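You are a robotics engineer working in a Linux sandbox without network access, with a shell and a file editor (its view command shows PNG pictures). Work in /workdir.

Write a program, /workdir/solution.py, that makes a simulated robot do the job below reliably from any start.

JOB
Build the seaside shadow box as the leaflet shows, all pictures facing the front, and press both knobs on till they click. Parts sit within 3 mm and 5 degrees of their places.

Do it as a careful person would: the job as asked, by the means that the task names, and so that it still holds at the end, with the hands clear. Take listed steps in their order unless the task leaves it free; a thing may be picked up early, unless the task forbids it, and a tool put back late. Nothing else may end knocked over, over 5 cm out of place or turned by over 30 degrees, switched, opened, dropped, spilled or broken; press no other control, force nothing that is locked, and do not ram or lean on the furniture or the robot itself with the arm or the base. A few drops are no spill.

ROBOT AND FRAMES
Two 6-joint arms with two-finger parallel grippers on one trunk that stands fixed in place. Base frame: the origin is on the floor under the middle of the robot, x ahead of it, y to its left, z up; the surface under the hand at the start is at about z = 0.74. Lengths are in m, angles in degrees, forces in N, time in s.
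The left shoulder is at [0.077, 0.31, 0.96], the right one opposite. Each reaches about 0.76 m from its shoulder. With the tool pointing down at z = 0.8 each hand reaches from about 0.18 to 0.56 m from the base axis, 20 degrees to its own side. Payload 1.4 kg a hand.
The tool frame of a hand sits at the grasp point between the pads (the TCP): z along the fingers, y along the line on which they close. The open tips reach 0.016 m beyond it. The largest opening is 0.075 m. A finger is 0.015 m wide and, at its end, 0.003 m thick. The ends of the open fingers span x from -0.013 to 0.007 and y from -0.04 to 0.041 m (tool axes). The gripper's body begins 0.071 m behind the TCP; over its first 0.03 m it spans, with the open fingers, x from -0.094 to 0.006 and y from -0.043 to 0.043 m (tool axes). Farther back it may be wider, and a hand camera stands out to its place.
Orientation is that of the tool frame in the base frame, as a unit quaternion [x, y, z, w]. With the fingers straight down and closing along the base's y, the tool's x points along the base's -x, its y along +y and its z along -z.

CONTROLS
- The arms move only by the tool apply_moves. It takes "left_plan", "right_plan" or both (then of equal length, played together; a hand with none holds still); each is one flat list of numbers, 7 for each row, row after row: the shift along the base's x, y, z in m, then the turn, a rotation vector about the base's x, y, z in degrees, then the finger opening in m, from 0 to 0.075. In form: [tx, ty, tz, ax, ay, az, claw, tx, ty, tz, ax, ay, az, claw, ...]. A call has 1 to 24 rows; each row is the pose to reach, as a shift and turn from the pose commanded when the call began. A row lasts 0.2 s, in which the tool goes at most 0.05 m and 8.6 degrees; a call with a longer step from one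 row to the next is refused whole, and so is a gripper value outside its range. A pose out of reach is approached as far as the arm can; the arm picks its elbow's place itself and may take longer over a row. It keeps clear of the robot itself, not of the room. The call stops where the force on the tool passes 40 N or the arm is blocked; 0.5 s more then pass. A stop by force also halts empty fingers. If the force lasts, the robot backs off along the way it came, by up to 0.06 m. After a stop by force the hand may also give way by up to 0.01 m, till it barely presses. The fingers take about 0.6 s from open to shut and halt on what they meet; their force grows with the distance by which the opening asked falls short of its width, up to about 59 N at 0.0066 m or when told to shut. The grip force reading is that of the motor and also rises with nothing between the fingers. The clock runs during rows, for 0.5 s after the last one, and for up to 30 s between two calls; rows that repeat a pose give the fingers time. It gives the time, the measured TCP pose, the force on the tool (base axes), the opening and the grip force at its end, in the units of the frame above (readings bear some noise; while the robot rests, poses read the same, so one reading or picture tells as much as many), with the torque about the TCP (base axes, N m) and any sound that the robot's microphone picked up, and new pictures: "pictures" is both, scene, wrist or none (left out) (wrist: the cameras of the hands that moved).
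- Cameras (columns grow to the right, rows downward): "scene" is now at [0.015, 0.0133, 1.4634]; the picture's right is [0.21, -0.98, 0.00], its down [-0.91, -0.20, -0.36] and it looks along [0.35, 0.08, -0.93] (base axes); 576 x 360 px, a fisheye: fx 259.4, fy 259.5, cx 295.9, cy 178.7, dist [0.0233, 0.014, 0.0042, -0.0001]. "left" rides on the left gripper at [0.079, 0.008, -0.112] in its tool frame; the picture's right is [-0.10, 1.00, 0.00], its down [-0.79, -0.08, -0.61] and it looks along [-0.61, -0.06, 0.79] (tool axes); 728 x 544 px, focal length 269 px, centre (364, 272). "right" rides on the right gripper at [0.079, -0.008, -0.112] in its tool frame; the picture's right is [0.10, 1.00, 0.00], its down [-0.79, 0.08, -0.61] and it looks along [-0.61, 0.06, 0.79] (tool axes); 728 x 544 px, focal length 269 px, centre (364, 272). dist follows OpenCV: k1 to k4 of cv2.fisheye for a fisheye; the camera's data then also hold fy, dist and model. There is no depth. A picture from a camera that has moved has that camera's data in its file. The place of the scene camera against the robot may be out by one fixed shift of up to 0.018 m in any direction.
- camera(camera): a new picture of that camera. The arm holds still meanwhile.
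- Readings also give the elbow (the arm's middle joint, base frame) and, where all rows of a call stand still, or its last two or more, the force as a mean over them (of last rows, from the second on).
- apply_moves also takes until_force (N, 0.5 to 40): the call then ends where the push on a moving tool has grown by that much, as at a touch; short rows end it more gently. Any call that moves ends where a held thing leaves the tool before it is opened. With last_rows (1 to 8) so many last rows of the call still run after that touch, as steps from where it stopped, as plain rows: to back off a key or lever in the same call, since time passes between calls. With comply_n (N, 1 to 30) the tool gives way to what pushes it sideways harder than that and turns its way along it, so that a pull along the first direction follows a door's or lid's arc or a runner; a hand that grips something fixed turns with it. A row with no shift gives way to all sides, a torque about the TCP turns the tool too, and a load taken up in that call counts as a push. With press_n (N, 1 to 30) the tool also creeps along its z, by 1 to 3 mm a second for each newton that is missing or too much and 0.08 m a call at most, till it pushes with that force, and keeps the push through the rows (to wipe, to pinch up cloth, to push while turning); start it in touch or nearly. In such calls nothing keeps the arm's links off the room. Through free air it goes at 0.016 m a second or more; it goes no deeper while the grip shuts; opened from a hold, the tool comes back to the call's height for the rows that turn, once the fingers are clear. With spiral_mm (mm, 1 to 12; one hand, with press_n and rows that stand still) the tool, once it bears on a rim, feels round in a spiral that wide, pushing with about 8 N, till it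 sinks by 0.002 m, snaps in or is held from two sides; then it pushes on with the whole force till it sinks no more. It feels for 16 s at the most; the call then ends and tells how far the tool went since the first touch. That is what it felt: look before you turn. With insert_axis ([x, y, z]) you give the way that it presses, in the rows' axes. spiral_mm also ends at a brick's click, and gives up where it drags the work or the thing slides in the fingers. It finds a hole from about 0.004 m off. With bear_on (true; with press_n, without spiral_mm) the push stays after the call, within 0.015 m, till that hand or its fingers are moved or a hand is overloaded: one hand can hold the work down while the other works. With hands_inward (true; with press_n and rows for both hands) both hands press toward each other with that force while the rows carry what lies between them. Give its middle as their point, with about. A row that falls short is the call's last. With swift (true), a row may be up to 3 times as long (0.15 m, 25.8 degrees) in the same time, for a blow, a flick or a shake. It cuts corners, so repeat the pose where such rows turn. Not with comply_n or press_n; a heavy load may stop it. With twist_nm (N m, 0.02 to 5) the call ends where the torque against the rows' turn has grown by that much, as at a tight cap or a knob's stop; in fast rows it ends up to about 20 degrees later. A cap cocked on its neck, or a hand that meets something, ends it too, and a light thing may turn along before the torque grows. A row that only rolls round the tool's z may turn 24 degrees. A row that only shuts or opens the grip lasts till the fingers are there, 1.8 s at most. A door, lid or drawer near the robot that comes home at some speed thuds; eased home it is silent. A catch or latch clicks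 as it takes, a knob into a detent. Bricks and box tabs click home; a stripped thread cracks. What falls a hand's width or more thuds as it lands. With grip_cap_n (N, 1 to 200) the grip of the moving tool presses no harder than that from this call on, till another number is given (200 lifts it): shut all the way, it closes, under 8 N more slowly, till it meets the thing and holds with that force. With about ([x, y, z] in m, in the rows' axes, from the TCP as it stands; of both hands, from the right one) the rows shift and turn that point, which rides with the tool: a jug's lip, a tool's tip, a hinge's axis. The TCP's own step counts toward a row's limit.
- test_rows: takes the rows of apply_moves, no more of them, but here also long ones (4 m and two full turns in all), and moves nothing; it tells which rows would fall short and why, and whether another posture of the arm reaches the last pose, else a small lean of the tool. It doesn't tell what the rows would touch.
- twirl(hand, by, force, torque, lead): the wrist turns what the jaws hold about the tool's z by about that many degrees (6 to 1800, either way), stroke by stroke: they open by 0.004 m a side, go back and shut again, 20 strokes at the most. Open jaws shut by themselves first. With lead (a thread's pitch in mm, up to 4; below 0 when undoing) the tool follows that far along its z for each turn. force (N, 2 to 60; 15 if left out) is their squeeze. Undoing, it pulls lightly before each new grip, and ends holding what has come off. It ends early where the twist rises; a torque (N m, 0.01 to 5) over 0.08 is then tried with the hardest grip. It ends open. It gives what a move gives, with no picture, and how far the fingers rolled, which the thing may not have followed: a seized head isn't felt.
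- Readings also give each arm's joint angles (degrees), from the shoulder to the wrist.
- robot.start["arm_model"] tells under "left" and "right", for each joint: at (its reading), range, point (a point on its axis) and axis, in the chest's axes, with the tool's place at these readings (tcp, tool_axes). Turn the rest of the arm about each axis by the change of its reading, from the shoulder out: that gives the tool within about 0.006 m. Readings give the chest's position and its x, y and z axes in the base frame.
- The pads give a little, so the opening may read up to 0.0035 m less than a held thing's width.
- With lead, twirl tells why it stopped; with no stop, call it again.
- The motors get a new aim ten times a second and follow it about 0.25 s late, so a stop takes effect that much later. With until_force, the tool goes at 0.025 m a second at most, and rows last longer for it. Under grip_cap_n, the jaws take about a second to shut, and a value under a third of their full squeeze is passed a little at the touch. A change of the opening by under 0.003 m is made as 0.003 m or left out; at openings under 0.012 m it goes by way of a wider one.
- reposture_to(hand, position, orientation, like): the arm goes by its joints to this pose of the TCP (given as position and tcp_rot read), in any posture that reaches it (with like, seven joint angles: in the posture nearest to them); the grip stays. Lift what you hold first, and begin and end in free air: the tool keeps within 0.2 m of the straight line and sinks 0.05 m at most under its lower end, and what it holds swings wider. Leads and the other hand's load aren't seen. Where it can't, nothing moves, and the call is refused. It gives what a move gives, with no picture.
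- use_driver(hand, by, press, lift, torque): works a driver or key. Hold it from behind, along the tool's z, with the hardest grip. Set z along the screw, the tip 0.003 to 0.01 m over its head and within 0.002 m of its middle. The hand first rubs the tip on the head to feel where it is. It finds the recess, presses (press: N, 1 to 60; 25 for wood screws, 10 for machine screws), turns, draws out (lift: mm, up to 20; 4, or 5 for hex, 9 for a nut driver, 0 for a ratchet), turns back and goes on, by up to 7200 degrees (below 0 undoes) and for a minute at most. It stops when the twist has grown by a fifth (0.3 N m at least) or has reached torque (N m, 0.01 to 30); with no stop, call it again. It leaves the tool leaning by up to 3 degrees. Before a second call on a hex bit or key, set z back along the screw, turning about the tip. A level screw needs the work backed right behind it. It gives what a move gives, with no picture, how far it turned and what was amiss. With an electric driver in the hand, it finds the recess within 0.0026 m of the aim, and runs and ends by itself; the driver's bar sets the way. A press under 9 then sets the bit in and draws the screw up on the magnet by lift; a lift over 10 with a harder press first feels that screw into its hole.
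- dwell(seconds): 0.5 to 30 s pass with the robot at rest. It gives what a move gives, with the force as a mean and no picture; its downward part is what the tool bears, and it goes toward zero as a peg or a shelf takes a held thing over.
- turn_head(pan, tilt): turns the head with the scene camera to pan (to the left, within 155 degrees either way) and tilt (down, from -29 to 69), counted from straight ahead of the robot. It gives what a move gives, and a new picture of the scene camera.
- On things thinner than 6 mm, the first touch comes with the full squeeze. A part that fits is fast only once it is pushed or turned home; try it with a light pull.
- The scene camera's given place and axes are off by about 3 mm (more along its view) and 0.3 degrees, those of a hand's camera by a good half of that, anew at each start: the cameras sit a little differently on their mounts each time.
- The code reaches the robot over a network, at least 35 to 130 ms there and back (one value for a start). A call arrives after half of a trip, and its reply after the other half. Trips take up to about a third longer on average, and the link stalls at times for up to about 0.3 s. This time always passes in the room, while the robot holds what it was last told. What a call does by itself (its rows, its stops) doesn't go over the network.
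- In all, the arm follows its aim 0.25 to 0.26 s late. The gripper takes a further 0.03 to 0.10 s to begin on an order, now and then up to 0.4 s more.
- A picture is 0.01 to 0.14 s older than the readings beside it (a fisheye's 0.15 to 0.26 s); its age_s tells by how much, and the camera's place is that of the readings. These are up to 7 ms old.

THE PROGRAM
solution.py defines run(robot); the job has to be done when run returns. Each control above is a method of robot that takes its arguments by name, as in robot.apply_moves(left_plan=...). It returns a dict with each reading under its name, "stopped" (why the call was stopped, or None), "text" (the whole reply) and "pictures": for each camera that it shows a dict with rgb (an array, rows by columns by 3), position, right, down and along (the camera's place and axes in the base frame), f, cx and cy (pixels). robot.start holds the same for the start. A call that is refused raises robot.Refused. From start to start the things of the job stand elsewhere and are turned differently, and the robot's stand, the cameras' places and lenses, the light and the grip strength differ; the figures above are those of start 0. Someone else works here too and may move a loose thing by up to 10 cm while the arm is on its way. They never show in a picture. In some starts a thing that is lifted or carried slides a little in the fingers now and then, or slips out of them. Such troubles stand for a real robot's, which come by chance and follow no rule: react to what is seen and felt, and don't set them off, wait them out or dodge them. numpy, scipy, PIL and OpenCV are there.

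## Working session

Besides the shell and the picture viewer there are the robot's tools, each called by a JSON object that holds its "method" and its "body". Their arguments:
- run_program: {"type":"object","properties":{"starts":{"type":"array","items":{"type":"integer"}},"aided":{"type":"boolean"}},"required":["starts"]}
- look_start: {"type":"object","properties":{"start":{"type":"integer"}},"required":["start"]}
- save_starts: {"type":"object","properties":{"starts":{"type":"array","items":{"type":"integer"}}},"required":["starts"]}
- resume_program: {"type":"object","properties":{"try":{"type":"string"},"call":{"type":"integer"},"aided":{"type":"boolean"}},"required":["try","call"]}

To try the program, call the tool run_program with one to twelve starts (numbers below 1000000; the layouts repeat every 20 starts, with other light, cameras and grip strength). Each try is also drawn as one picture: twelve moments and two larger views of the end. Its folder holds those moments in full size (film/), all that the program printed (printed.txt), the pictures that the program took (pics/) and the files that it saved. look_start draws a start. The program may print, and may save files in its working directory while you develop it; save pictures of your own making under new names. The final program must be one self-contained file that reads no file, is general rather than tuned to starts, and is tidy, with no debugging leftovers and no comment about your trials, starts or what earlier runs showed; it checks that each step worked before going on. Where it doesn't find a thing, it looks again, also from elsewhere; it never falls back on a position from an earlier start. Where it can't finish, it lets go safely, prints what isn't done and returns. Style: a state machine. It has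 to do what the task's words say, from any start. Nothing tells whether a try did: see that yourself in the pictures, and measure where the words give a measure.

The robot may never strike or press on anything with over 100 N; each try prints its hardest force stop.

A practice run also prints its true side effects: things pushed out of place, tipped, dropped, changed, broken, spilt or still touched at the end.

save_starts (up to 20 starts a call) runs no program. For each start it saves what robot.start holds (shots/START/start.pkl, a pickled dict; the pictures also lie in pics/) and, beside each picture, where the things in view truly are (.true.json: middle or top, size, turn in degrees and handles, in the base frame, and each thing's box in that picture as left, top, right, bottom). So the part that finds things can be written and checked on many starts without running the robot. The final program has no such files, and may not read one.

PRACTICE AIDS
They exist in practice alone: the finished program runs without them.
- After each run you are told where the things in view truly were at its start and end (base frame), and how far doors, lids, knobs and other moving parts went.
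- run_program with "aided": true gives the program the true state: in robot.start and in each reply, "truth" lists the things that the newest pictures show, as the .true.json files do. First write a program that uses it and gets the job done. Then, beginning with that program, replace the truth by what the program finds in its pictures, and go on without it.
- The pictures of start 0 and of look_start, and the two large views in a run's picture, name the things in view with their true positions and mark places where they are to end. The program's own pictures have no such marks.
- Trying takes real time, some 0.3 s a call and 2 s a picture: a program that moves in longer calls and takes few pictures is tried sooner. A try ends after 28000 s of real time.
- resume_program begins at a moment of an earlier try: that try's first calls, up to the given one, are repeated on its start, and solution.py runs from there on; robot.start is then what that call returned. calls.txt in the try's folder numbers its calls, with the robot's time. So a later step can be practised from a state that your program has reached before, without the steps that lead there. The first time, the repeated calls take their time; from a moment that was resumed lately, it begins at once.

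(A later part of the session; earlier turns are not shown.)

```bash
cd /workdir && ls -la . src dev && wc -l src/* && cat build.sh && cat dev/dbg.py
```

```text
.:
total 152
drwxr-xr-x 10 agent agent  4096 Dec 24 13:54 .
drwxr-xr-x 22 root  root   4096 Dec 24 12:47 ..
drwxr-xr-x  2 agent agent  4096 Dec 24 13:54 __pycache__
-rwxr-xr-x  1 agent agent   149 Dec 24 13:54 build.sh
drwxr-xr-x  2 agent agent  4096 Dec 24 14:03 dev
-rw-r--r--  1 agent agent  3801 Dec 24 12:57 lib0.py
-rw-r--r--  1 agent agent  1551 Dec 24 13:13 mont.py
drwxr-xr-x  2 agent agent  4096 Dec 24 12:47 pics
drwxr-xr-x 18 agent agent  4096 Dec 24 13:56 runs
drwxr-xr-x 22 agent agent  4096 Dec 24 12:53 shots
-rw-r--r--  1 agent agent 62586 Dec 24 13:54 solution.py
drwxr-xr-x  2 agent agent  4096 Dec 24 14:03 src
drwxr-xr-x  3 agent agent  4096 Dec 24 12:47 start0
-rw-r--r--  1 agent agent   582 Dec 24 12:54 tab.py
-rw-r--r--  1 agent agent 30461 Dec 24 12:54 tab.txt
drwxr-xr-x  2 agent agent  4096 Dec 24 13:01 v

dev:
total 192
drwxr-xr-x  2 agent agent 4096 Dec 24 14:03 .
drwxr-xr-x 10 agent agent 4096 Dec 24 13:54 ..
-rw-r--r--  1 agent agent 2394 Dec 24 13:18 ba.py
-rw-r--r--  1 agent agent 1538 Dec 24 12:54 base.py
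-rw-r--r--  1 agent agent 4403 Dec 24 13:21 boxmodel.py
-rw-r--r--  1 agent agent 1171 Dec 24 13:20 boxpar.pkl
-rw-r--r--  1 agent agent  906 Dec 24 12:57 cam.py
-rw-r--r--  1 agent agent 2228 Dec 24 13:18 cams.pkl
-rw-r--r--  1 agent agent 1580 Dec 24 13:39 camsL.pkl
-rw-r--r--  1 agent agent 2910 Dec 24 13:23 camsLR.pkl
-rw-r--r--  1 agent agent 1418 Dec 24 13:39 camsR.pkl
-rw-r--r--  1 agent agent 3770 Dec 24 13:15 click_box.py
-rw-r--r--  1 agent agent 8088 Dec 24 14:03 dbg.py
-rw-r--r--  1 agent agent  636 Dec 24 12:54 e1.py
-rw-r--r--  1 agent agent  747 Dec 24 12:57 e2.py
-rw-r--r--  1 agent agent 1719 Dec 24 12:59 e3.py
-rw-r--r--  1 agent agent 1640 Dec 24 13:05 e4.py
-rw-r--r--  1 agent agent 2736 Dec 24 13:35 e5.py
-rw-r--r--  1 agent agent 1415 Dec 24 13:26 f1.py
-rw-r--r--  1 agent agent  244 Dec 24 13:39 f10.py
-rw-r--r--  1 agent agent 1347 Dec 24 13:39 f11.py
-rw-r--r--  1 agent agent 1555 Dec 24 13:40 f12.py
-rw-r--r--  1 agent agent  659 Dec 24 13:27 f2.py
-rw-r--r--  1 agent agent  309 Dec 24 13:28 f3.py
-rw-r--r--  1 agent agent 1436 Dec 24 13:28 f4.py
-rw-r--r--  1 agent agent 1582 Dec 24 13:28 f5.py
-rw-r--r--  1 agent agent 1821 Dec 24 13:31 f6.py
-rw-r--r--  1 agent agent  471 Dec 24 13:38 f7.py
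-rw-r--r--  1 agent agent  364 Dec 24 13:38 f8.py
-rw-r--r--  1 agent agent  489 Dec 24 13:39 f9.py
-rw-r--r--  1 agent agent  581 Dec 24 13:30 fingerpar.pkl
-rw-r--r--  1 agent agent 1357 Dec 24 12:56 kin.py
-rw-r--r--  1 agent agent  645 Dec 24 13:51 load.py
-rw-r--r--  1 agent agent 2945 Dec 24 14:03 mock.py
-rw-r--r--  1 agent agent  505 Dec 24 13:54 p1.py
-rw-r--r--  1 agent agent 2474 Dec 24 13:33 panelpar.pkl
-rw-r--r--  1 agent agent 1807 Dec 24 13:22 parts2.py
-rw-r--r--  1 agent agent 2884 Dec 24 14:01 pl.py
-rw-r--r--  1 agent agent 1649 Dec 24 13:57 s1.py
-rw-r--r--  1 agent agent  933 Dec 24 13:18 t1.py
-rw-r--r--  1 agent agent  493 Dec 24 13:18 t2.py
-rw-r--r--  1 agent agent 1899 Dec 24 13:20 t3.py
-rw-r--r--  1 agent agent 2188 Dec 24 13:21 t4.py
-rw-r--r--  1 agent agent 1143 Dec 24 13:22 t5.py
-rw-r--r--  1 agent agent  271 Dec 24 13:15 truth.py
-rw-r--r--  1 agent agent 1957 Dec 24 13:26 util.py

src:
total 128
drwxr-xr-x  2 agent agent  4096 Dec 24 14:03 .
drwxr-xr-x 10 agent agent  4096 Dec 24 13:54 ..
-rw-r--r--  1 agent agent   178 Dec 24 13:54 00_head.py
-rw-r--r--  1 agent agent  2279 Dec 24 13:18 10_geometry.py
-rw-r--r--  1 agent agent  3782 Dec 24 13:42 15_chain.py
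-rw-r--r--  1 agent agent  7894 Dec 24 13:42 20_render.py
-rw-r--r--  1 agent agent 11987 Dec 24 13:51 30_track.py
-rw-r--r--  1 agent agent 12593 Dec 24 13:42 40_parts.py
-rw-r--r--  1 agent agent  4802 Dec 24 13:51 50_belief.py
-rw-r--r--  1 agent agent  8591 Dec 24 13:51 55_view.py
-rw-r--r--  1 agent agent  9975 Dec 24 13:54 60_arm.py
-rw-r--r--  1 agent agent  7141 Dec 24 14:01 65_kit.py
-rw-r--r--  1 agent agent 14296 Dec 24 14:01 70_plan.py
-rw-r--r--  1 agent agent 15439 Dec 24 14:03 80_job.py
    7 src/00_head.py
   85 src/10_geometry.py
   68 src/15_chain.py
  162 src/20_render.py
  236 src/30_track.py
  254 src/40_parts.py
  121 src/50_belief.py
  153 src/55_view.py
  192 src/60_arm.py
  125 src/65_kit.py
  236 src/70_plan.py
  314 src/80_job.py
 1953 total
#!/bin/bash
# usage: build.sh [extra dev files]
cd /workdir; cat src/*.py "$@" > solution.py; python3 -m py_compile solution.py && wc -l solution.py


# ---- development logging (not part of the final program) ----
import pickle, time, traceback
np.set_printoptions(precision=1, suppress=True, linewidth=200)
LOG = open("log.txt", "w"); SNAPS = []; CALLS = [0]; TRUTH = {}; T0 = time.time(); STATES = []
def log(*a):
    LOG.write("%4d %4.0f " % (CALLS[0], time.time() - T0) + " ".join(str(x) for x in a) + "\n"); LOG.flush()
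def f3(v, k=1000, n=1): return "(" + " ".join("%.*f" % (n, x * k) for x in v) + ")"
def f6(s): return f3(s[:3]) + f3(np.degrees(s[3:]), 1)
TNAME = {"box": "shadow box frame", "surf": "surf cutout", "beach huts": "beach hut cutout", "boat": "boat cutout", "wave": "wave cutout", "pier": "pier cutout", "lighthouse": "lighthouse cutout", "big wheel": "big wheel cutout", "left side panel": "striped side panel", "right side panel": "striped side panel", "sky": "sky panel", "pane": "clear pane", "front knob": "corner knob", "back knob": "corner knob"}
def vs_truth(thing):
    c = [t for t in TRUTH.get("now", []) if t["name"] == TNAME.get(thing.name, thing.name)]
    if not c: return ""
    k = thing.mesh.packed().corners; p = apply(thing.pose(), (k.min(0) + k.max(0)) / 2)
    t = min(c, key=lambda t: np.linalg.norm(p - t["centre"]))
    return "err" + f3(p - t["centre"], 1000, 0) + " y%.1f t%.0f/%d" % (wrap(heading(thing.pose()) - t["yaw"], 180), tilt(thing.pose()), t["tilt"])
class Spy:
    def __init__(s, robot): s.r = robot; s.start = robot.start; s.Refused = robot.Refused
    def __getattr__(s, name):
        f = getattr(s.r, name)
        def call(**k):
            rep = f(**k); CALLS[0] += 1
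            if rep.get("pictures") and "truth" in rep: TRUTH["now"] = rep["truth"]
            extra = [l for l in rep.get("text", "").split("\n") if not l.startswith(("left_", "right_", "time", "chest", "head", "left joints", "right joints", "stops so", "taken"))]
            if any(extra): log("   TEXT", extra)
            if rep.get("pictures"): TRUTH["shot"] = {c: {k: v for k, v in p.items() if k != "rgb"} for c, p in rep["pictures"].items()}
            return rep
        return call
def snapshot(job):
    b = job.belief; idx = {id(t): i for i, t in enumerate(b.things)}
    return dict(spread=b.spread.copy(), things=[{k: (idx.get(id(v)) if k == "parent" else v) for k, v in vars(t).items() if k in ("parent", "local", "offsets", "reading", "angles", "places", "slopes")} for t in b.things],
                found=[idx[id(t)] for t in job.kit.found], todo=[idx[id(t)] for t in job.todo], homes={idx[id(t)]: v for t, v in job.plan.homes.items()},
                arms={s: {k: v for k, v in vars(a).items() if k in ("mount", "command", "opening", "width")} for s, a in job.arms.items()},
                job={k: v for k, v in vars(job).items() if isinstance(v, (int, float, tuple, np.ndarray, str)) or v is None}, mover=idx.get(id(job.mover)), call=CALLS[0])
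def unsnap(job, s):
    b = job.belief; b.spread = s["spread"].copy()
    for t, v in zip(b.things, s["things"]):
        vars(t).update(v); t.parent = None if v["parent"] is None else b.things[v["parent"]]
    job.kit.found[:] = [b.things[i] for i in s["found"]]; job.todo = [b.things[i] for i in s["todo"]]
    job.plan.homes = {b.things[i]: v for i, v in s["homes"].items()}
    for k, a in job.arms.items(): vars(a).update(s["arms"][k])
    vars(job).update(s["job"]); job.mover = None if s["mover"] is None else b.things[s["mover"]]
def wrap_method(cls, name, after=None, before=None):
    f = getattr(cls, name)
    def g(self, *a, **k):
        c = before(self, *a, **k) if before else None
        r = f(self, *a, **k)
        if after: after(self, r, c, *a, **k)
        return r
    g.__name__ = name; setattr(cls, name, g)
JOB = []
def pre_study(job, view, main):
    s = snapshot(job); s.update(shot=TRUTH.get("shot"), main=[t.name for t in main], truth=TRUTH.get("now")); SNAPS.append(s)
    return [inverse(view.camera.parent.pose()) @ t.pose() if view.camera.parent else t.pose() for t in main], [view.doubt(t) for t in main]
def post_study(job, m, c, view, main):
    rel = [inverse(view.camera.parent.pose()) @ t.pose() if view.camera.parent else t.pose() for t in main]
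    log("  look#%d" % (len(SNAPS) - 1), " | ".join("%s %d:%.2f d%.1f %s %s" % (t.name, m[t].count, m[t].share, d, f6(step_of(inverse(a) @ b)), vs_truth(t)) for t, a, b, d in zip(main, c[0], rel, c[1])),
        "BAD:" + ",".join("%s %d:%.2f" % (t.name, x.count, x.share) for t, x in m.items() if x.missing and t not in main) if any(x.missing for t, x in m.items() if t not in main) else "")
wrap_method(Job, "study", post_study, pre_study)
wrap_method(Kit, "seek", lambda s, r, c, view, thing, *a: log("  seek", thing.name, r, f3(thing.pose()[:3, 3], 1, 3), "%.0f" % heading(thing.pose()), vs_truth(thing)))
def post_settle(a, r, c, goal, point=(0, 0, 0), *x, **k):
    m, t = a.error(goal, point); log("  settle", r, CALLS[0] - c[0], c[1], "->", f6(np.r_[m, t]))
wrap_method(Arm, "settle", post_settle, lambda a, goal, point=(0, 0, 0), *x, **k: (CALLS[0], f6(np.r_[a.error(goal, point)])))
def forces(a): return "F" + f3(a.reply.get(a.side + "_mean force", a.reply[a.side + "_contact_force"]), 1) + " T" + f3(a.reply[a.side + "_wrist_torque"], 1, 2)
wrap_method(Arm, "jaws", lambda a, r, c, *x, **k: log("  jaws %.1f" % (a.width * 1000), f6(step_of(inverse(c) @ a.pose())), forces(a)), lambda a, *x, **k: a.pose())
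wrap_method(Arm, "push", lambda a, r, c, n, *x: log("  push", n, f3(a.pose()[:3, 3] - c[:3, 3]), "h%.1f" % (JOB[0].height(JOB[0].todo[0]) * 1000), forces(a)), lambda a, *x, **k: a.pose())
wrap_method(Arm, "glide", lambda a, r, c, poses, **k: log("  glide", f6(np.r_[a.error(poses[-1], (0, 0, 0))]), "w%.1f" % (a.width * 1000), forces(a)))
def post_correct(a, r, c, move, *x, **k):
    j = JOB[0]
    if move[2] < -0.0075 and j.load(a) and j.seat is not None:
        p = j.load(a); log("   down %.0f" % (-move[2] * 1000), f6(step_of(inverse(j.kit.box.pose() @ j.seat) @ p.pose())), forces(a))
wrap_method(Arm, "correct", post_correct)
wrap_method(Job, "travel", lambda j, r, c, a, goal, *x: log("  travel", a.side, f3(goal[:3, 3], 1, 3), f6(np.r_[a.error(goal, (0, 0, 0))]), "q", f3(a.joints.angles, 1, 0), "off", f3(a.joints.offsets, 1), "w%.1f" % (a.width * 1000)))
wrap_method(Job, "lower", lambda j, r, c, a, p: log("  lower", r, f6(step_of(inverse(j.kit.box.pose() @ j.seat) @ p.pose()))))
def pre_state(name):
    def f(j):
        s = snapshot(j); s["state"] = name; STATES.append(s); p = j.todo[0] if j.todo else None; x = ""
        if name == "pick": x = "x%.0f lean%.0f yaw%.0f" % (apply(j.grip, PINCH)[0] * 1000, np.degrees(np.arcsin(j.grip[2, 0])), heading(j.grip))
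        if name == "drag": x = "%s %s %.0f -> %s %.0f" % (j.mover.name, f3(j.mover.pose()[:2, 3], 1, 3), heading(j.mover.pose()), f3(j.goal[:2, 3], 1, 3), heading(j.goal))
        if name == "carry": x = "in hand " + f6(step_of(p.local @ j.grip))
        if name != "choose": log("STATE", name, p.name if p else "", x)
        if STOP_AT and (name, p.name if p else "") == STOP_AT: raise KeyboardInterrupt
    return f
STOP_AT = None; RESUME = None
for n in STATE_NAMES if "STATE_NAMES" in globals() else [k for k, v in vars(Job).items() if callable(v) and v.__code__.co_argcount == 1 and k not in ("run",) and not k.startswith("_")]:
    wrap_method(Job, n, None, pre_state(n))
_init = Trouble.__init__
def _t(self, *a): _init(self, *a); log("TROUBLE", *a)
Trouble.__init__ = _t
def run(robot):
    job = Job(Spy(robot)); JOB.append(job)
    try:
        if RESUME:
            s = pickle.loads(__import__("base64").b64decode(RESUME)); unsnap(job, s); CALLS[0] = s["call"]
            job.survey = lambda: getattr(job, s["state"])
        job.run()
    except KeyboardInterrupt: pass
    except Exception: log(traceback.format_exc()); print(traceback.format_exc()[-600:])
    finally:
        log("END todo", [p.name for p in job.todo]); print("left:", len(job.todo), "real %.0f s" % (time.time() - T0))
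        pickle.dump(dict(looks=SNAPS, states=STATES, start={k: v for k, v in robot.start.items() if k != "pictures"}), open("snaps.pkl", "wb"))
```

```bash
cd /workdir && cat src/00_head.py src/10_geometry.py src/15_chain.py src/20_render.py src/30_track.py
```

```text
"""Builds the seaside shadow box with two soft arms, guided by the hand cameras."""
import itertools

import cv2
import numpy as np
from scipy.spatial.transform import Rotation

# ---------------------------------------------------------------------------
# Poses (4 x 4 matrices; lengths in m, angles in degrees unless said otherwise)
# ---------------------------------------------------------------------------
MM = 0.001


def rotation(vector):
    """Rotation matrix of a rotation vector in radians."""
    return cv2.Rodrigues(np.asarray(vector, float))[0]


def rotation_vector(matrix):
    """Rotation vector, in radians, of a rotation matrix."""
    return Rotation.from_matrix(matrix[:3, :3]).as_rotvec()


def pose(position=(0, 0, 0), matrix=None):
    result = np.eye(4)
    result[:3, 3] = position
    if matrix is not None:
        result[:3, :3] = matrix
    return result


def shift(x=0.0, y=0.0, z=0.0):
    return pose((x, y, z))


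def turn(axis, degrees):
    return pose(matrix=rotation(np.radians(degrees) * np.eye(3)["xyz".index(axis)]))


def inverse(T):
    return pose(-T[:3, :3].T @ T[:3, 3], T[:3, :3].T)


def apply(T, points):
    return np.asarray(points, float) @ T[:3, :3].T + T[:3, 3]


def nudge(step):
    """The pose of a small step: three shifts, then a rotation vector in radians."""
    return pose(step[:3], rotation(step[3:]))


def step_of(T):
    return np.r_[T[:3, 3], rotation_vector(T)]


def cross_matrix(v):
    return np.array([[0, -v[2], v[1]], [v[2], 0, -v[0]], [-v[1], v[0], 0.0]])


def adjoint(T):
    """Carries a small step from the frame T into the frame that T is given in."""
    result = np.zeros((6, 6))
    result[:3, :3] = result[3:, 3:] = T[:3, :3]
    result[:3, 3:] = cross_matrix(T[:3, 3]) @ T[:3, :3]
    return result


def heading(T):
    return np.degrees(np.arctan2(T[1, 0], T[0, 0]))


def tilt(T):
    return np.degrees(np.arccos(np.clip(T[2, 2], -1, 1)))


def wrap(degrees, period=360):
    return (degrees + period / 2) % period - period / 2


def blend(A, B, share):
    """The pose that share of the way from A to B."""
    arc = rotation_vector(B[:3, :3] @ A[:3, :3].T)
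    return pose(A[:3, 3] + share * (B[:3, 3] - A[:3, 3]), rotation(share * arc) @ A[:3, :3])


def gap(A, B):
    """Distance (m) and angle (degrees) between two poses."""
    return (np.linalg.norm(A[:3, 3] - B[:3, 3]),
            np.degrees(np.linalg.norm(rotation_vector(A[:3, :3].T @ B[:3, :3]))))


# ---------------------------------------------------------------------------
# Arm kinematics
# ---------------------------------------------------------------------------
JOINTS = [0, 1, 3, 4, 5, 6]


def spins(axis, radians):
    """Rotation matrices about one axis, one for each angle."""
    K = cross_matrix(axis)
    radians = np.asarray(radians)[..., None, None]
    return np.eye(3) + np.sin(radians) * K + (1 - np.cos(radians)) * (K @ K)


def swing(axis, a, b):
    """The angle about the axis, in radians, that takes direction a toward direction b."""
    return np.arctan2(np.cross(a, b) @ axis, (a * b).sum(-1) - (a @ axis) * (b @ axis))


class Chain:
    """One arm: a swivel, three parallel hinges, and a wrist whose two axes meet."""

    def __init__(self, start, side):
        model, chest = start["arm_model"][side], pose(start["chest position"], np.array(start["chest axes"]).T)
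        self.rest, self.limits = np.array(model["at"])[JOINTS], np.array(model["range"])[JOINTS]
        self.points = apply(chest, model["point"])[JOINTS]
        self.axes = np.array(model["axis"])[JOINTS] @ chest[:3, :3].T
        self.axes /= np.linalg.norm(self.axes, axis=1)[:, None]
        self.tool = chest @ pose(model["tcp"], Rotation.from_matrix(np.array(model["tool_axes"]).T).as_matrix())
        self.wrist = self.points[5] + self.axes[5] * ((self.points[4] - self.points[5]) @ self.axes[5])

    def forward(self, angles):
        """The tool's pose, each joint's place, and the tool's step (own frame) for a radian of each joint."""
        T, places, axes = np.eye(4), [], []
        for point, axis, angle in zip(self.points, self.axes, np.radians(angles - self.rest)):
            places.append(apply(T, point))
            axes.append(T[:3, :3] @ axis)
            R = rotation(axis * angle)
            T = T @ pose(point - R @ point, R)
        T, places, axes = T @ self.tool, np.array(places), np.array(axes)
        return T, places, np.vstack([(np.cross(axes, T[:3, 3] - places) @ T[:3, :3]).T, (axes @ T[:3, :3]).T])

    def solve(self, poses, offsets=0.0):
        """Joint angles (less offsets) for tool poses, and the degrees to spare (below 0: out of reach)."""
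        poses = np.asarray(poses)
        swivel, hinge, _, _, bend, roll = self.axes
        base, shoulder, elbow, knuckle = self.points[:4]
        wrist = poses[..., :3, :3] @ apply(inverse(self.tool), self.wrist) + poses[..., :3, 3] - base
        first = swing(swivel, self.wrist - base, wrist)
        back = spins(swivel, -first)
        rest = back @ poses[..., :3, :3] @ self.tool[:3, :3].T
        pointing = rest @ roll
        a, b = hinge @ roll, hinge @ np.cross(bend, roll)
        fifth = np.sign(b) * (np.arcsin(np.clip(pointing @ hinge, -1, 1)) - np.arcsin(a))
        pitch = swing(hinge, spins(bend, fifth) @ roll, pointing)
        sixth = swing(roll, bend, spins(bend, -fifth) @ spins(hinge, -pitch) @ rest @ bend)
        span = (back @ wrist[..., None])[..., 0] + base - spins(hinge, pitch) @ (self.wrist - knuckle) - shoulder
        upper, fore = elbow - shoulder, knuckle - elbow
        sizes = np.linalg.norm(upper), np.linalg.norm(fore)
        cosine = ((span ** 2).sum(-1) - sizes[0] ** 2 - sizes[1] ** 2) / (2 * sizes[0] * sizes[1])
        third = np.arccos(np.clip(cosine, -1, 1)) - swing(hinge, upper, fore)
        second = swing(hinge, upper + spins(hinge, third) @ fore, span)
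        angles = np.stack([first, second, third, pitch - second - third, fifth, sixth], -1)
        middle = self.limits.mean(1)
        angles = middle + wrap(self.rest + np.degrees(angles) - offsets - middle)
        spare = np.minimum(angles - self.limits[:, 0], self.limits[:, 1] - angles).min(-1)
        return angles, np.minimum(spare, (0.97 - cosine) * 100)


# ---------------------------------------------------------------------------
# Meshes and a small renderer
# ---------------------------------------------------------------------------
class Mesh:
    """Convex, flat-coloured faces, and the boxes that bound them. Sizes are given in mm and kept in m."""

    def __init__(self):
        self.faces, self.colours, self.normals, self.shades, self.solids = [], [], [], [], []

    def fill(self, corners):
        low, high = np.min(corners, 0) * MM, np.max(corners, 0) * MM
        self.solids.append((shift(*(low + high) / 2), (high - low) / 2))
        return self

    def face(self, corners, colour, outward, shade=None):
        corners = np.array(corners, float) * MM
        normal = np.cross(corners - corners.mean(0), np.roll(corners, -1, 0) - corners.mean(0)).sum(0)
        size = np.linalg.norm(normal)
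        if size > 1e-12:
            self.faces.append(corners)
            self.normals.append(normal / size * (1 if normal @ outward >= 0 else -1))
            self.colours.append(colour)
            self.shades.append(np.nan if shade is None else shade)
        return self

    def loft(self, first, second, colour, ends=(True, True)):
        """The convex solid between two rings of corners. An end may have a colour of its own."""
        first, second = np.array(first, float), np.array(second, float)
        middle = (first.mean(0) + second.mean(0)) / 2
        for k in range(len(first)):
            quad = np.array([first[k - 1], first[k], second[k], second[k - 1]])
            self.face(quad, colour, quad.mean(0) - middle)
        for ring, end in zip((first, second), ends):
            if end:
                self.face(ring, colour if end is True else end, ring.mean(0) - middle)
        return self.fill(np.vstack([first, second]))

    def block(self, xs, ys, zs, colour, top=True):
        ring = [(xs[0], ys[0]), (xs[1], ys[0]), (xs[1], ys[1]), (xs[0], ys[1])]
        return self.loft([(x, y, zs[0]) for x, y in ring], [(x, y, zs[1]) for x, y in ring], colour, (True, top))

    def drum(self, x, y, zs, radii, colour, top=True):
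        rings = [[(x + u, y + v, z) for u, v in disc(0, 0, r)] for z, r in zip(zs, radii)]
        return self.loft(*rings, colour, (False, top))

    def add(self, other, T=np.eye(4)):
        self.faces += [apply(T, face) for face in other.faces]
        self.normals += [T[:3, :3] @ normal for normal in other.normals]
        self.colours += other.colours
        self.shades += other.shades
        self.solids += [(T @ middle, half) for middle, half in other.solids]
        return self

    def skin(self, spacing=0.016):
        """Points on the outsides of the bounding boxes."""
        points = []
        for middle, half in self.solids:
            grid = np.stack(np.meshgrid(*(np.linspace(-h, h, 2 + int(2 * h / spacing)) for h in half)), -1)
            points.append(apply(middle, grid[(np.abs(grid) > half - 1e-9).sum(-1) >= 2]))
        return np.vstack(points)

    def packed(self):
        if getattr(self, "count", None) != len(self.faces):
            self.count = len(self.faces)
            self.corners = np.vstack(self.faces)
            self.starts = np.cumsum([0] + [len(face) for face in self.faces])
            self.table = np.array(self.normals), np.array(self.colours, float), np.array(self.shades)
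        return self


def disc(x, y, radius, count=16):
    angles = np.arange(count) * 2 * np.pi / count
    return np.c_[x + radius * np.cos(angles), y + radius * np.sin(angles)]


class Lens:
    """A pinhole camera's focal length, centre and picture size, in pixels."""

    def __init__(self, f, cx, cy, width, height):
        self.f, self.cx, self.cy, self.width, self.height = f, cx, cy, width, height

    def project(self, points):
        points = np.atleast_2d(points)
        return points[:, :2] / np.maximum(points[:, 2:], 1e-3) * self.f + (self.cx, self.cy)

    def rays(self, pixels):
        pixels = np.atleast_2d(pixels)
        return np.c_[(pixels - (self.cx, self.cy)) / self.f, np.ones(len(pixels))]

    def scaled(self, factor):
        return Lens(self.f * factor, (self.cx + 0.5) * factor - 0.5, (self.cy + 0.5) * factor - 0.5,
                    int(self.width * factor), int(self.height * factor))

    def cropped(self, x0, y0, x1, y1):
        return Lens(self.f, self.cx - x0, self.cy - y0, x1 - x0, y1 - y0)


def clip_near(corners, near=0.012):
    kept = []
    for a, b in zip(corners, np.roll(corners, -1, 0)):
        if a[2] >= near:
            kept.append(a)
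        if (a[2] >= near) != (b[2] >= near):
            kept.append(a + (b - a) * (near - a[2]) / (b[2] - a[2]))
    return np.array(kept)


def render(items, camera, lens, fine=2):
    """Draws (mesh, pose) items from a camera pose, fine times oversampled.

    Gives the colour picture, and for each of its pixels the nearest item within it
    (-1 for the table) and that item's inverse depth.
    """
    big = lens.scaled(fine)
    nearness = np.zeros((big.height, big.width), np.float32)
    index = np.zeros(nearness.shape, np.int32)
    xs = ((np.arange(big.width) - big.cx) / big.f).astype(np.float32)
    ys = ((np.arange(big.height) - big.cy) / big.f).astype(np.float32)
    palette, owners = [np.array([TABLE_COLOUR], float)], [-1]
    to_camera = inverse(camera)
    for number, (mesh, T) in enumerate(items):
        normals, colours, shades = mesh.packed().table
        upward = np.clip(normals @ T[2, :3], 0, 1)
        palette.append(colours * np.where(np.isnan(shades), 0.66 + 0.34 * upward, shades)[:, None])
        local = to_camera @ T
        points = apply(local, mesh.corners)
        normals = normals @ local[:3, :3].T
        firsts = mesh.starts[:-1]
        offsets = (normals * points[firsts]).sum(1)
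        pixels = big.project(points)
        low, high = np.minimum.reduceat(pixels, firsts), np.maximum.reduceat(pixels, firsts)
        closest = np.minimum.reduceat(points[:, 2], firsts)
        inside = (high >= 0).all(1) & (low < (big.width, big.height)).all(1)
        ahead = np.maximum.reduceat(points[:, 2], firsts) > 0.012
        for k in np.flatnonzero((offsets < -1e-6) & ahead & (inside | (closest < 0.012))):
            span = slice(mesh.starts[k], mesh.starts[k + 1])
            outline = pixels[span] if closest[k] >= 0.012 else big.project(clip_near(points[span]))
            x0, y0 = np.maximum(np.ceil(outline.min(0)), 0).astype(int)
            x1, y1 = np.minimum(np.floor(outline.max(0)) + 1, (big.width, big.height)).astype(int)
            if x1 <= x0 or y1 <= y0:
                continue
            following = np.concatenate([outline[1:], outline[:1]])
            rise = following[:, 1] - outline[:, 1]
            along = (np.arange(y0, y1)[:, None] - outline[:, 1]) / np.where(rise == 0, 1e-12, rise)
            crossing = outline[:, 0] + along * (following[:, 0] - outline[:, 0])
            met = (along >= 0) & (along <= 1)
            left = np.where(met, crossing, 1e9).min(1).astype(np.float32)[:, None]
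            right = np.where(met, crossing, -1e9).max(1).astype(np.float32)[:, None]
            columns = np.arange(x0, x1, dtype=np.float32)
            a, b, c = (normals[k] / offsets[k]).astype(np.float32)
            here = (a * xs[x0:x1] + c) + (b * ys[y0:y1])[:, None]
            window = nearness[y0:y1, x0:x1]
            wins = (columns >= left) & (columns <= right) & (here > window)
            np.copyto(window, here, where=wins)
            np.copyto(index[y0:y1, x0:x1], len(owners) + k, where=wins)
        owners += [number] * len(offsets)
    size = (lens.width, lens.height)
    colour = cv2.resize(np.take(np.vstack(palette).astype(np.uint8), index, 0), size, interpolation=cv2.INTER_AREA)
    middle = slice(fine // 2, None, fine)
    return colour, np.take(np.array(owners, np.int16), index[middle, middle]), nearness[middle, middle]


# ---------------------------------------------------------------------------
# Comparing a rendered view with a real picture
# ---------------------------------------------------------------------------
CHANNELS = np.array([[0.33, 0.45, 0.22], [1.5, -1.5, 0.0], [-0.6, -0.6, 1.2]], np.float32)


def features(rgb, blur=0.7):
    """Log brightness and two log colour ratios: steps in them hardly depend on the light."""
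    return cv2.transform(np.log(cv2.GaussianBlur(rgb.astype(np.float32), (0, 0), blur) + 14), CHANNELS)


def gradients(image):
    return (cv2.Sobel(image, cv2.CV_32F, 1, 0, scale=0.125), cv2.Sobel(image, cv2.CV_32F, 0, 1, scale=0.125))


def sample(image, x, y):
    return cv2.remap(image, x.astype(np.float32), y.astype(np.float32), cv2.INTER_LINEAR,
                     borderMode=cv2.BORDER_REPLICATE)


class Picture:
    """A pinhole picture, with its features at full, half and quarter size."""

    def __init__(self, rgb, lens):
        self.rgb, self.lens, self.levels = rgb, lens, {}

    def level(self, shrink):
        if shrink not in self.levels:
            lens = self.lens.scaled(1 / shrink)
            whole = self.rgb[:lens.height * shrink, :lens.width * shrink]
            small = cv2.resize(whole, (lens.width, lens.height), interpolation=cv2.INTER_AREA)
            self.levels[shrink] = lens, features(small)
        return self.levels[shrink]


def camera_pose(shot):
    axes = np.array([shot["right"], shot["down"], shot["along"]]).T
    return pose(shot["position"], Rotation.from_matrix(axes).as_matrix())


def hand_picture(shot):
    height, width = shot["rgb"].shape[:2]
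    return Picture(shot["rgb"], Lens(shot["f"], shot["cx"] - 0.5, shot["cy"] - 0.5, width, height))


def overhead_picture(shot):
    """The fisheye's picture as a pinhole camera in its place would take it, looking straight down; and that pose."""
    lens = Lens(320, 340, 400, 680, 380)
    overhead = pose(shot["position"], np.array([[0, -1, 0], [-1, 0, 0], [0, 0, -1.0]]))
    pixels = np.mgrid[:lens.height, :lens.width][::-1].reshape(2, -1).T
    rays = lens.rays(pixels) @ (inverse(camera_pose(shot)) @ overhead)[:3, :3].T
    radius = np.hypot(rays[:, 0], rays[:, 1]) + 1e-9
    angle = np.arctan2(radius, rays[:, 2])
    scale = angle * np.polyval([*shot["dist"][::-1], 1], angle ** 2) / radius
    x, y = (shot[centre] - 0.5 + shot[focal] * rays[:, k] * scale
            for k, (centre, focal) in enumerate((("cx", "f"), ("cy", "fy"))))
    maps = (values.reshape(lens.height, lens.width).astype(np.float32) for values in (x, y))
    return Picture(cv2.remap(shot["rgb"], *maps, cv2.INTER_CUBIC, borderMode=cv2.BORDER_REPLICATE), lens), overhead


def window_round(items, camera, lens, margin):
    """The part of the picture in which the items lie, or None."""
    points = np.vstack([apply(inverse(camera) @ T, mesh.packed().corners) for mesh, T in items])
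    if points[:, 2].max() < 0.02:
        return None
    pixels = lens.project(points)
    x0, y0 = np.maximum(pixels.min(0) - margin, 0).astype(int)
    x1, y1 = np.minimum(pixels.max(0) + margin, (lens.width, lens.height)).astype(int)
    return (x0, y0, x1, y1) if min(x1 - x0, y1 - y0) > 8 else None


class Edges:
    """Points on the edges of a rendered view, and how well the picture matches them when shifted.

    targets are the items whose edges count, others only stand in front or behind, and
    nothing near the screens (the hand's own fingers) is used.
    """
    STEP = 0.5

    def __init__(self, picture, camera, targets, others=(), screens=(), shrink=1, reach=4, most=500):
        lens, real = picture.level(shrink)
        self.count = 0
        window = window_round(targets, camera, lens, 8)
        if window is None:
            return
        crop = lens.cropped(*window)
        colour, owner, nearness = render([*targets, *others, *screens], camera, crop, 2 if shrink < 4 else 3)
        drawn = features(colour)
        gx, gy = gradients(drawn)
        xx, xy, yy = (np.einsum("ijk,ijk->ij", a, b) for a, b in ((gx, gx), (gx, gy), (gy, gy)))
        strength = np.sqrt(xx + yy)
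        usable = strength > 0.045
        if screens:
            hidden = (owner >= len(targets) + len(others)).astype(np.uint8)
            usable &= cv2.dilate(hidden, disc_kernel(max(2, 6 // shrink))) == 0
        usable[:4] = usable[-4:] = usable[:, :4] = usable[:, -4:] = False
        v, u = np.nonzero(usable)
        if not len(u):
            return
        angle = 0.5 * np.arctan2(2 * xy[v, u], xx[v, u] - yy[v, u])
        normal = np.c_[np.cos(angle), np.sin(angle)]
        across = np.rint(normal).astype(int)
        ridge = ((strength[v, u] >= strength[v + across[:, 1], u + across[:, 0]])
                 & (strength[v, u] > strength[v - across[:, 1], u - across[:, 0]]))
        u, v, normal = u[ridge], v[ridge], normal[ridge]
        around = np.array([(0, 0), (1, 0), (-1, 0), (0, 1), (0, -1), (1, 1), (1, -1), (-1, 1), (-1, -1)])
        us, vs = u[:, None] + around[:, 0], v[:, None] + around[:, 1]
        pick = np.arange(len(u)), nearness[vs, us].argmax(1)
        item, near = owner[vs, us][pick], nearness[vs, us][pick]
        chosen = []
        for number in range(len(targets)):
            own = np.flatnonzero(item == number)
            chosen.append(own[np.random.default_rng(0).permutation(len(own))[:most]])
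        chosen = np.concatenate(chosen)
        self.count = len(chosen)
        if not self.count:
            return
        self.item, self.normal = item[chosen], normal[chosen]
        local = np.c_[u, v][chosen].astype(float)
        self.pixel = local + window[:2]
        self.point = crop.rays(local) / near[chosen, None]
        self.focal = lens.f
        self.shifts = np.arange(-reach, reach + 0.01, self.STEP)
        self._match(drawn, local, real, reach)

    def _slopes(self, image, pixels, half):
        """The change of the features across each edge, smoothed along it."""
        steps = np.arange(-half - self.STEP, half + self.STEP + 0.01, self.STEP)
        nx, ny = self.normal[:, :1], self.normal[:, 1:]
        values = sum(sample(image, pixels[:, :1] + nx * steps - ny * side, pixels[:, 1:] + ny * steps + nx * side)
                     for side in (-1.2, 0, 1.2)) / 3
        return (values[:, 2:] - values[:, :-2]) / (2 * self.STEP)

    def _match(self, drawn, local, real, reach, half=3.0):
        taper = np.exp(-0.5 * (np.arange(-half, half + 0.01, self.STEP) / 2.0) ** 2).astype(np.float32)
        wanted, seen = self._slopes(drawn, local, half), self._slopes(real, self.pixel, half + reach)
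        windows = np.lib.stride_tricks.sliding_window_view(seen, len(taper), 1)
        product = np.einsum("nsct,ntc->ns", windows, wanted * taper[:, None])
        energy = np.lib.stride_tricks.sliding_window_view((seen ** 2).sum(2), len(taper), 1) @ taper
        self.contrast = np.sqrt((wanted ** 2).sum(2) @ taper)
        floor = (0.22 * self.contrast[:, None]) ** 2 + 0.035 ** 2
        self.score = product / (self.contrast[:, None] * np.sqrt(energy + floor))

    def peaks(self, expected, spread):
        """For each point, the best match near the expected shift: its shift and its score."""
        rows = np.arange(self.count)
        inner = self.score[:, 1:-1]
        summit = (inner >= self.score[:, :-2]) & (inner > self.score[:, 2:])
        merit = np.where(summit, inner - 0.15 * ((self.shifts[1:-1] - expected[:, None]) / spread) ** 2, -1e9)
        best = merit.argmax(1) + 1
        before, at, after = (self.score[rows, best + k] for k in (-1, 0, 1))
        fraction = np.clip(0.5 * (after - before) / np.maximum(2 * at - before - after, 1e-6), -1, 1)
        return self.shifts[best] + fraction * self.STEP, np.where(summit.any(1), at, 0)

    def solve(self, maps, blurs, prior, start, trusted):
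        """The step that best lays the edges on the picture, given a prior (information, mean 0).

        For each target, maps holds its step in the camera's frame for a unit of each unknown,
        blurs the spread of that step which no picture removes, and trusted whether to use it.
        start is the step that the rendering already contains. Gives the whole step, the
        information that the picture adds, and each point's agreement from 0 to 1.
        """
        slopes = pixel_slopes(self.point, self.normal, self.focal)
        members = [np.flatnonzero(self.item == number) for number in range(len(maps))]
        step, expected = np.zeros(len(start)), np.zeros(self.count)
        spread = max(self.shifts[-1] * 0.6, 1.0)
        for _ in range(9):
            found, score = self.peaks(expected, spread)
            agreement = np.clip((score - 0.3) / 0.4, 0, 1) / (1 + ((found - expected) / (0.8 * spread)) ** 2) ** 2
            weighted = slopes * (0.8 * agreement * np.minimum(self.contrast / 0.3, 1))[:, None]
            information, pull = np.zeros(prior.shape), -prior @ start
            for own, moves, blur, used in zip(members, maps, blurs, trusted):
                if used and len(own):
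                    sharp = weighted[own].T @ slopes[own]
                    softened = moves.T @ np.linalg.inv(np.eye(6) + sharp @ blur)
                    information += softened @ sharp @ moves
                    pull += softened @ (weighted[own].T @ found[own])
            step = np.linalg.solve(information + prior, pull)
            expected = (slopes * (maps @ step)[self.item]).sum(1)
            spread = max(spread * 0.7, 0.9)
        return start + step, information, np.clip((score - 0.3) / 0.3, 0, 1) * (np.abs(found - expected) < 1.2)


def pixel_slopes(points, directions, focal):
    """How far points move along directions in the picture, in pixels, for a step in the camera's frame."""
    x, y, z = np.atleast_2d(points).T
    nx, ny = np.asarray(directions, float).T
    by_shift = focal * np.c_[nx / z, ny / z, -(nx * x + ny * y) / z ** 2]
    return np.c_[by_shift, np.cross(points, by_shift)]


def disc_kernel(radius):
    return cv2.getStructuringElement(cv2.MORPH_ELLIPSE, (2 * radius + 1, 2 * radius + 1))


def direction_field(image):
    """Gradients scaled to about unit length wherever there is an edge."""
    field = np.dstack(gradients(image))
    return field / np.sqrt((field ** 2).sum(2, keepdims=True) + 0.06 ** 2)


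def slide(picture, camera, targets, others, screens, reach, shrink=2):
    """Slides a rendered view over the picture by up to reach pixels.

    Gives the best score, the shift in pixels, and the middle of the targets' edges in the
    camera's frame; or None if the targets are not in view.
    """
    lens, real = picture.level(shrink)
    window = window_round(targets, camera, lens, 3)
    if window is None:
        return None
    crop = lens.cropped(*window)
    colour, owner, nearness = render([*targets, *others], camera, crop)
    own = ((owner >= 0) & (owner < len(targets))).astype(np.uint8)
    key = "field", shrink
    if key not in picture.levels:
        field = direction_field(real)
        if screens:
            hidden = (render(screens, camera, lens, 1)[1] >= 0).astype(np.uint8)
            field[cv2.dilate(hidden, disc_kernel(max(2, 6 // shrink))) > 0] = 0
        picture.levels[key] = field
    template = direction_field(features(colour)) * cv2.dilate(own, disc_kernel(1))[..., None]
    weight = (template ** 2).sum(2)
    v, u = np.nonzero((weight > 0.3) & (own > 0))
    if len(u) < 8:
        return None
    r = int(np.ceil(reach / shrink))
    x0, y0, x1, y1 = window
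    area = np.pad(picture.levels[key], ((r, r), (r, r), (0, 0)))[y0:y1 + 2 * r, x0:x1 + 2 * r]
    scores = sum(cv2.matchTemplate(np.ascontiguousarray(area[..., k:k + 3]),
                                   np.ascontiguousarray(template[..., k:k + 3]), cv2.TM_CCORR) for k in (0, 3))
    _, best, _, place = cv2.minMaxLoc(scores / weight.sum())
    middle = crop.rays([[u.mean(), v.mean()]])[0] / nearness[v, u].mean()
    return best, (np.array(place) - r) * float(shrink), middle
```

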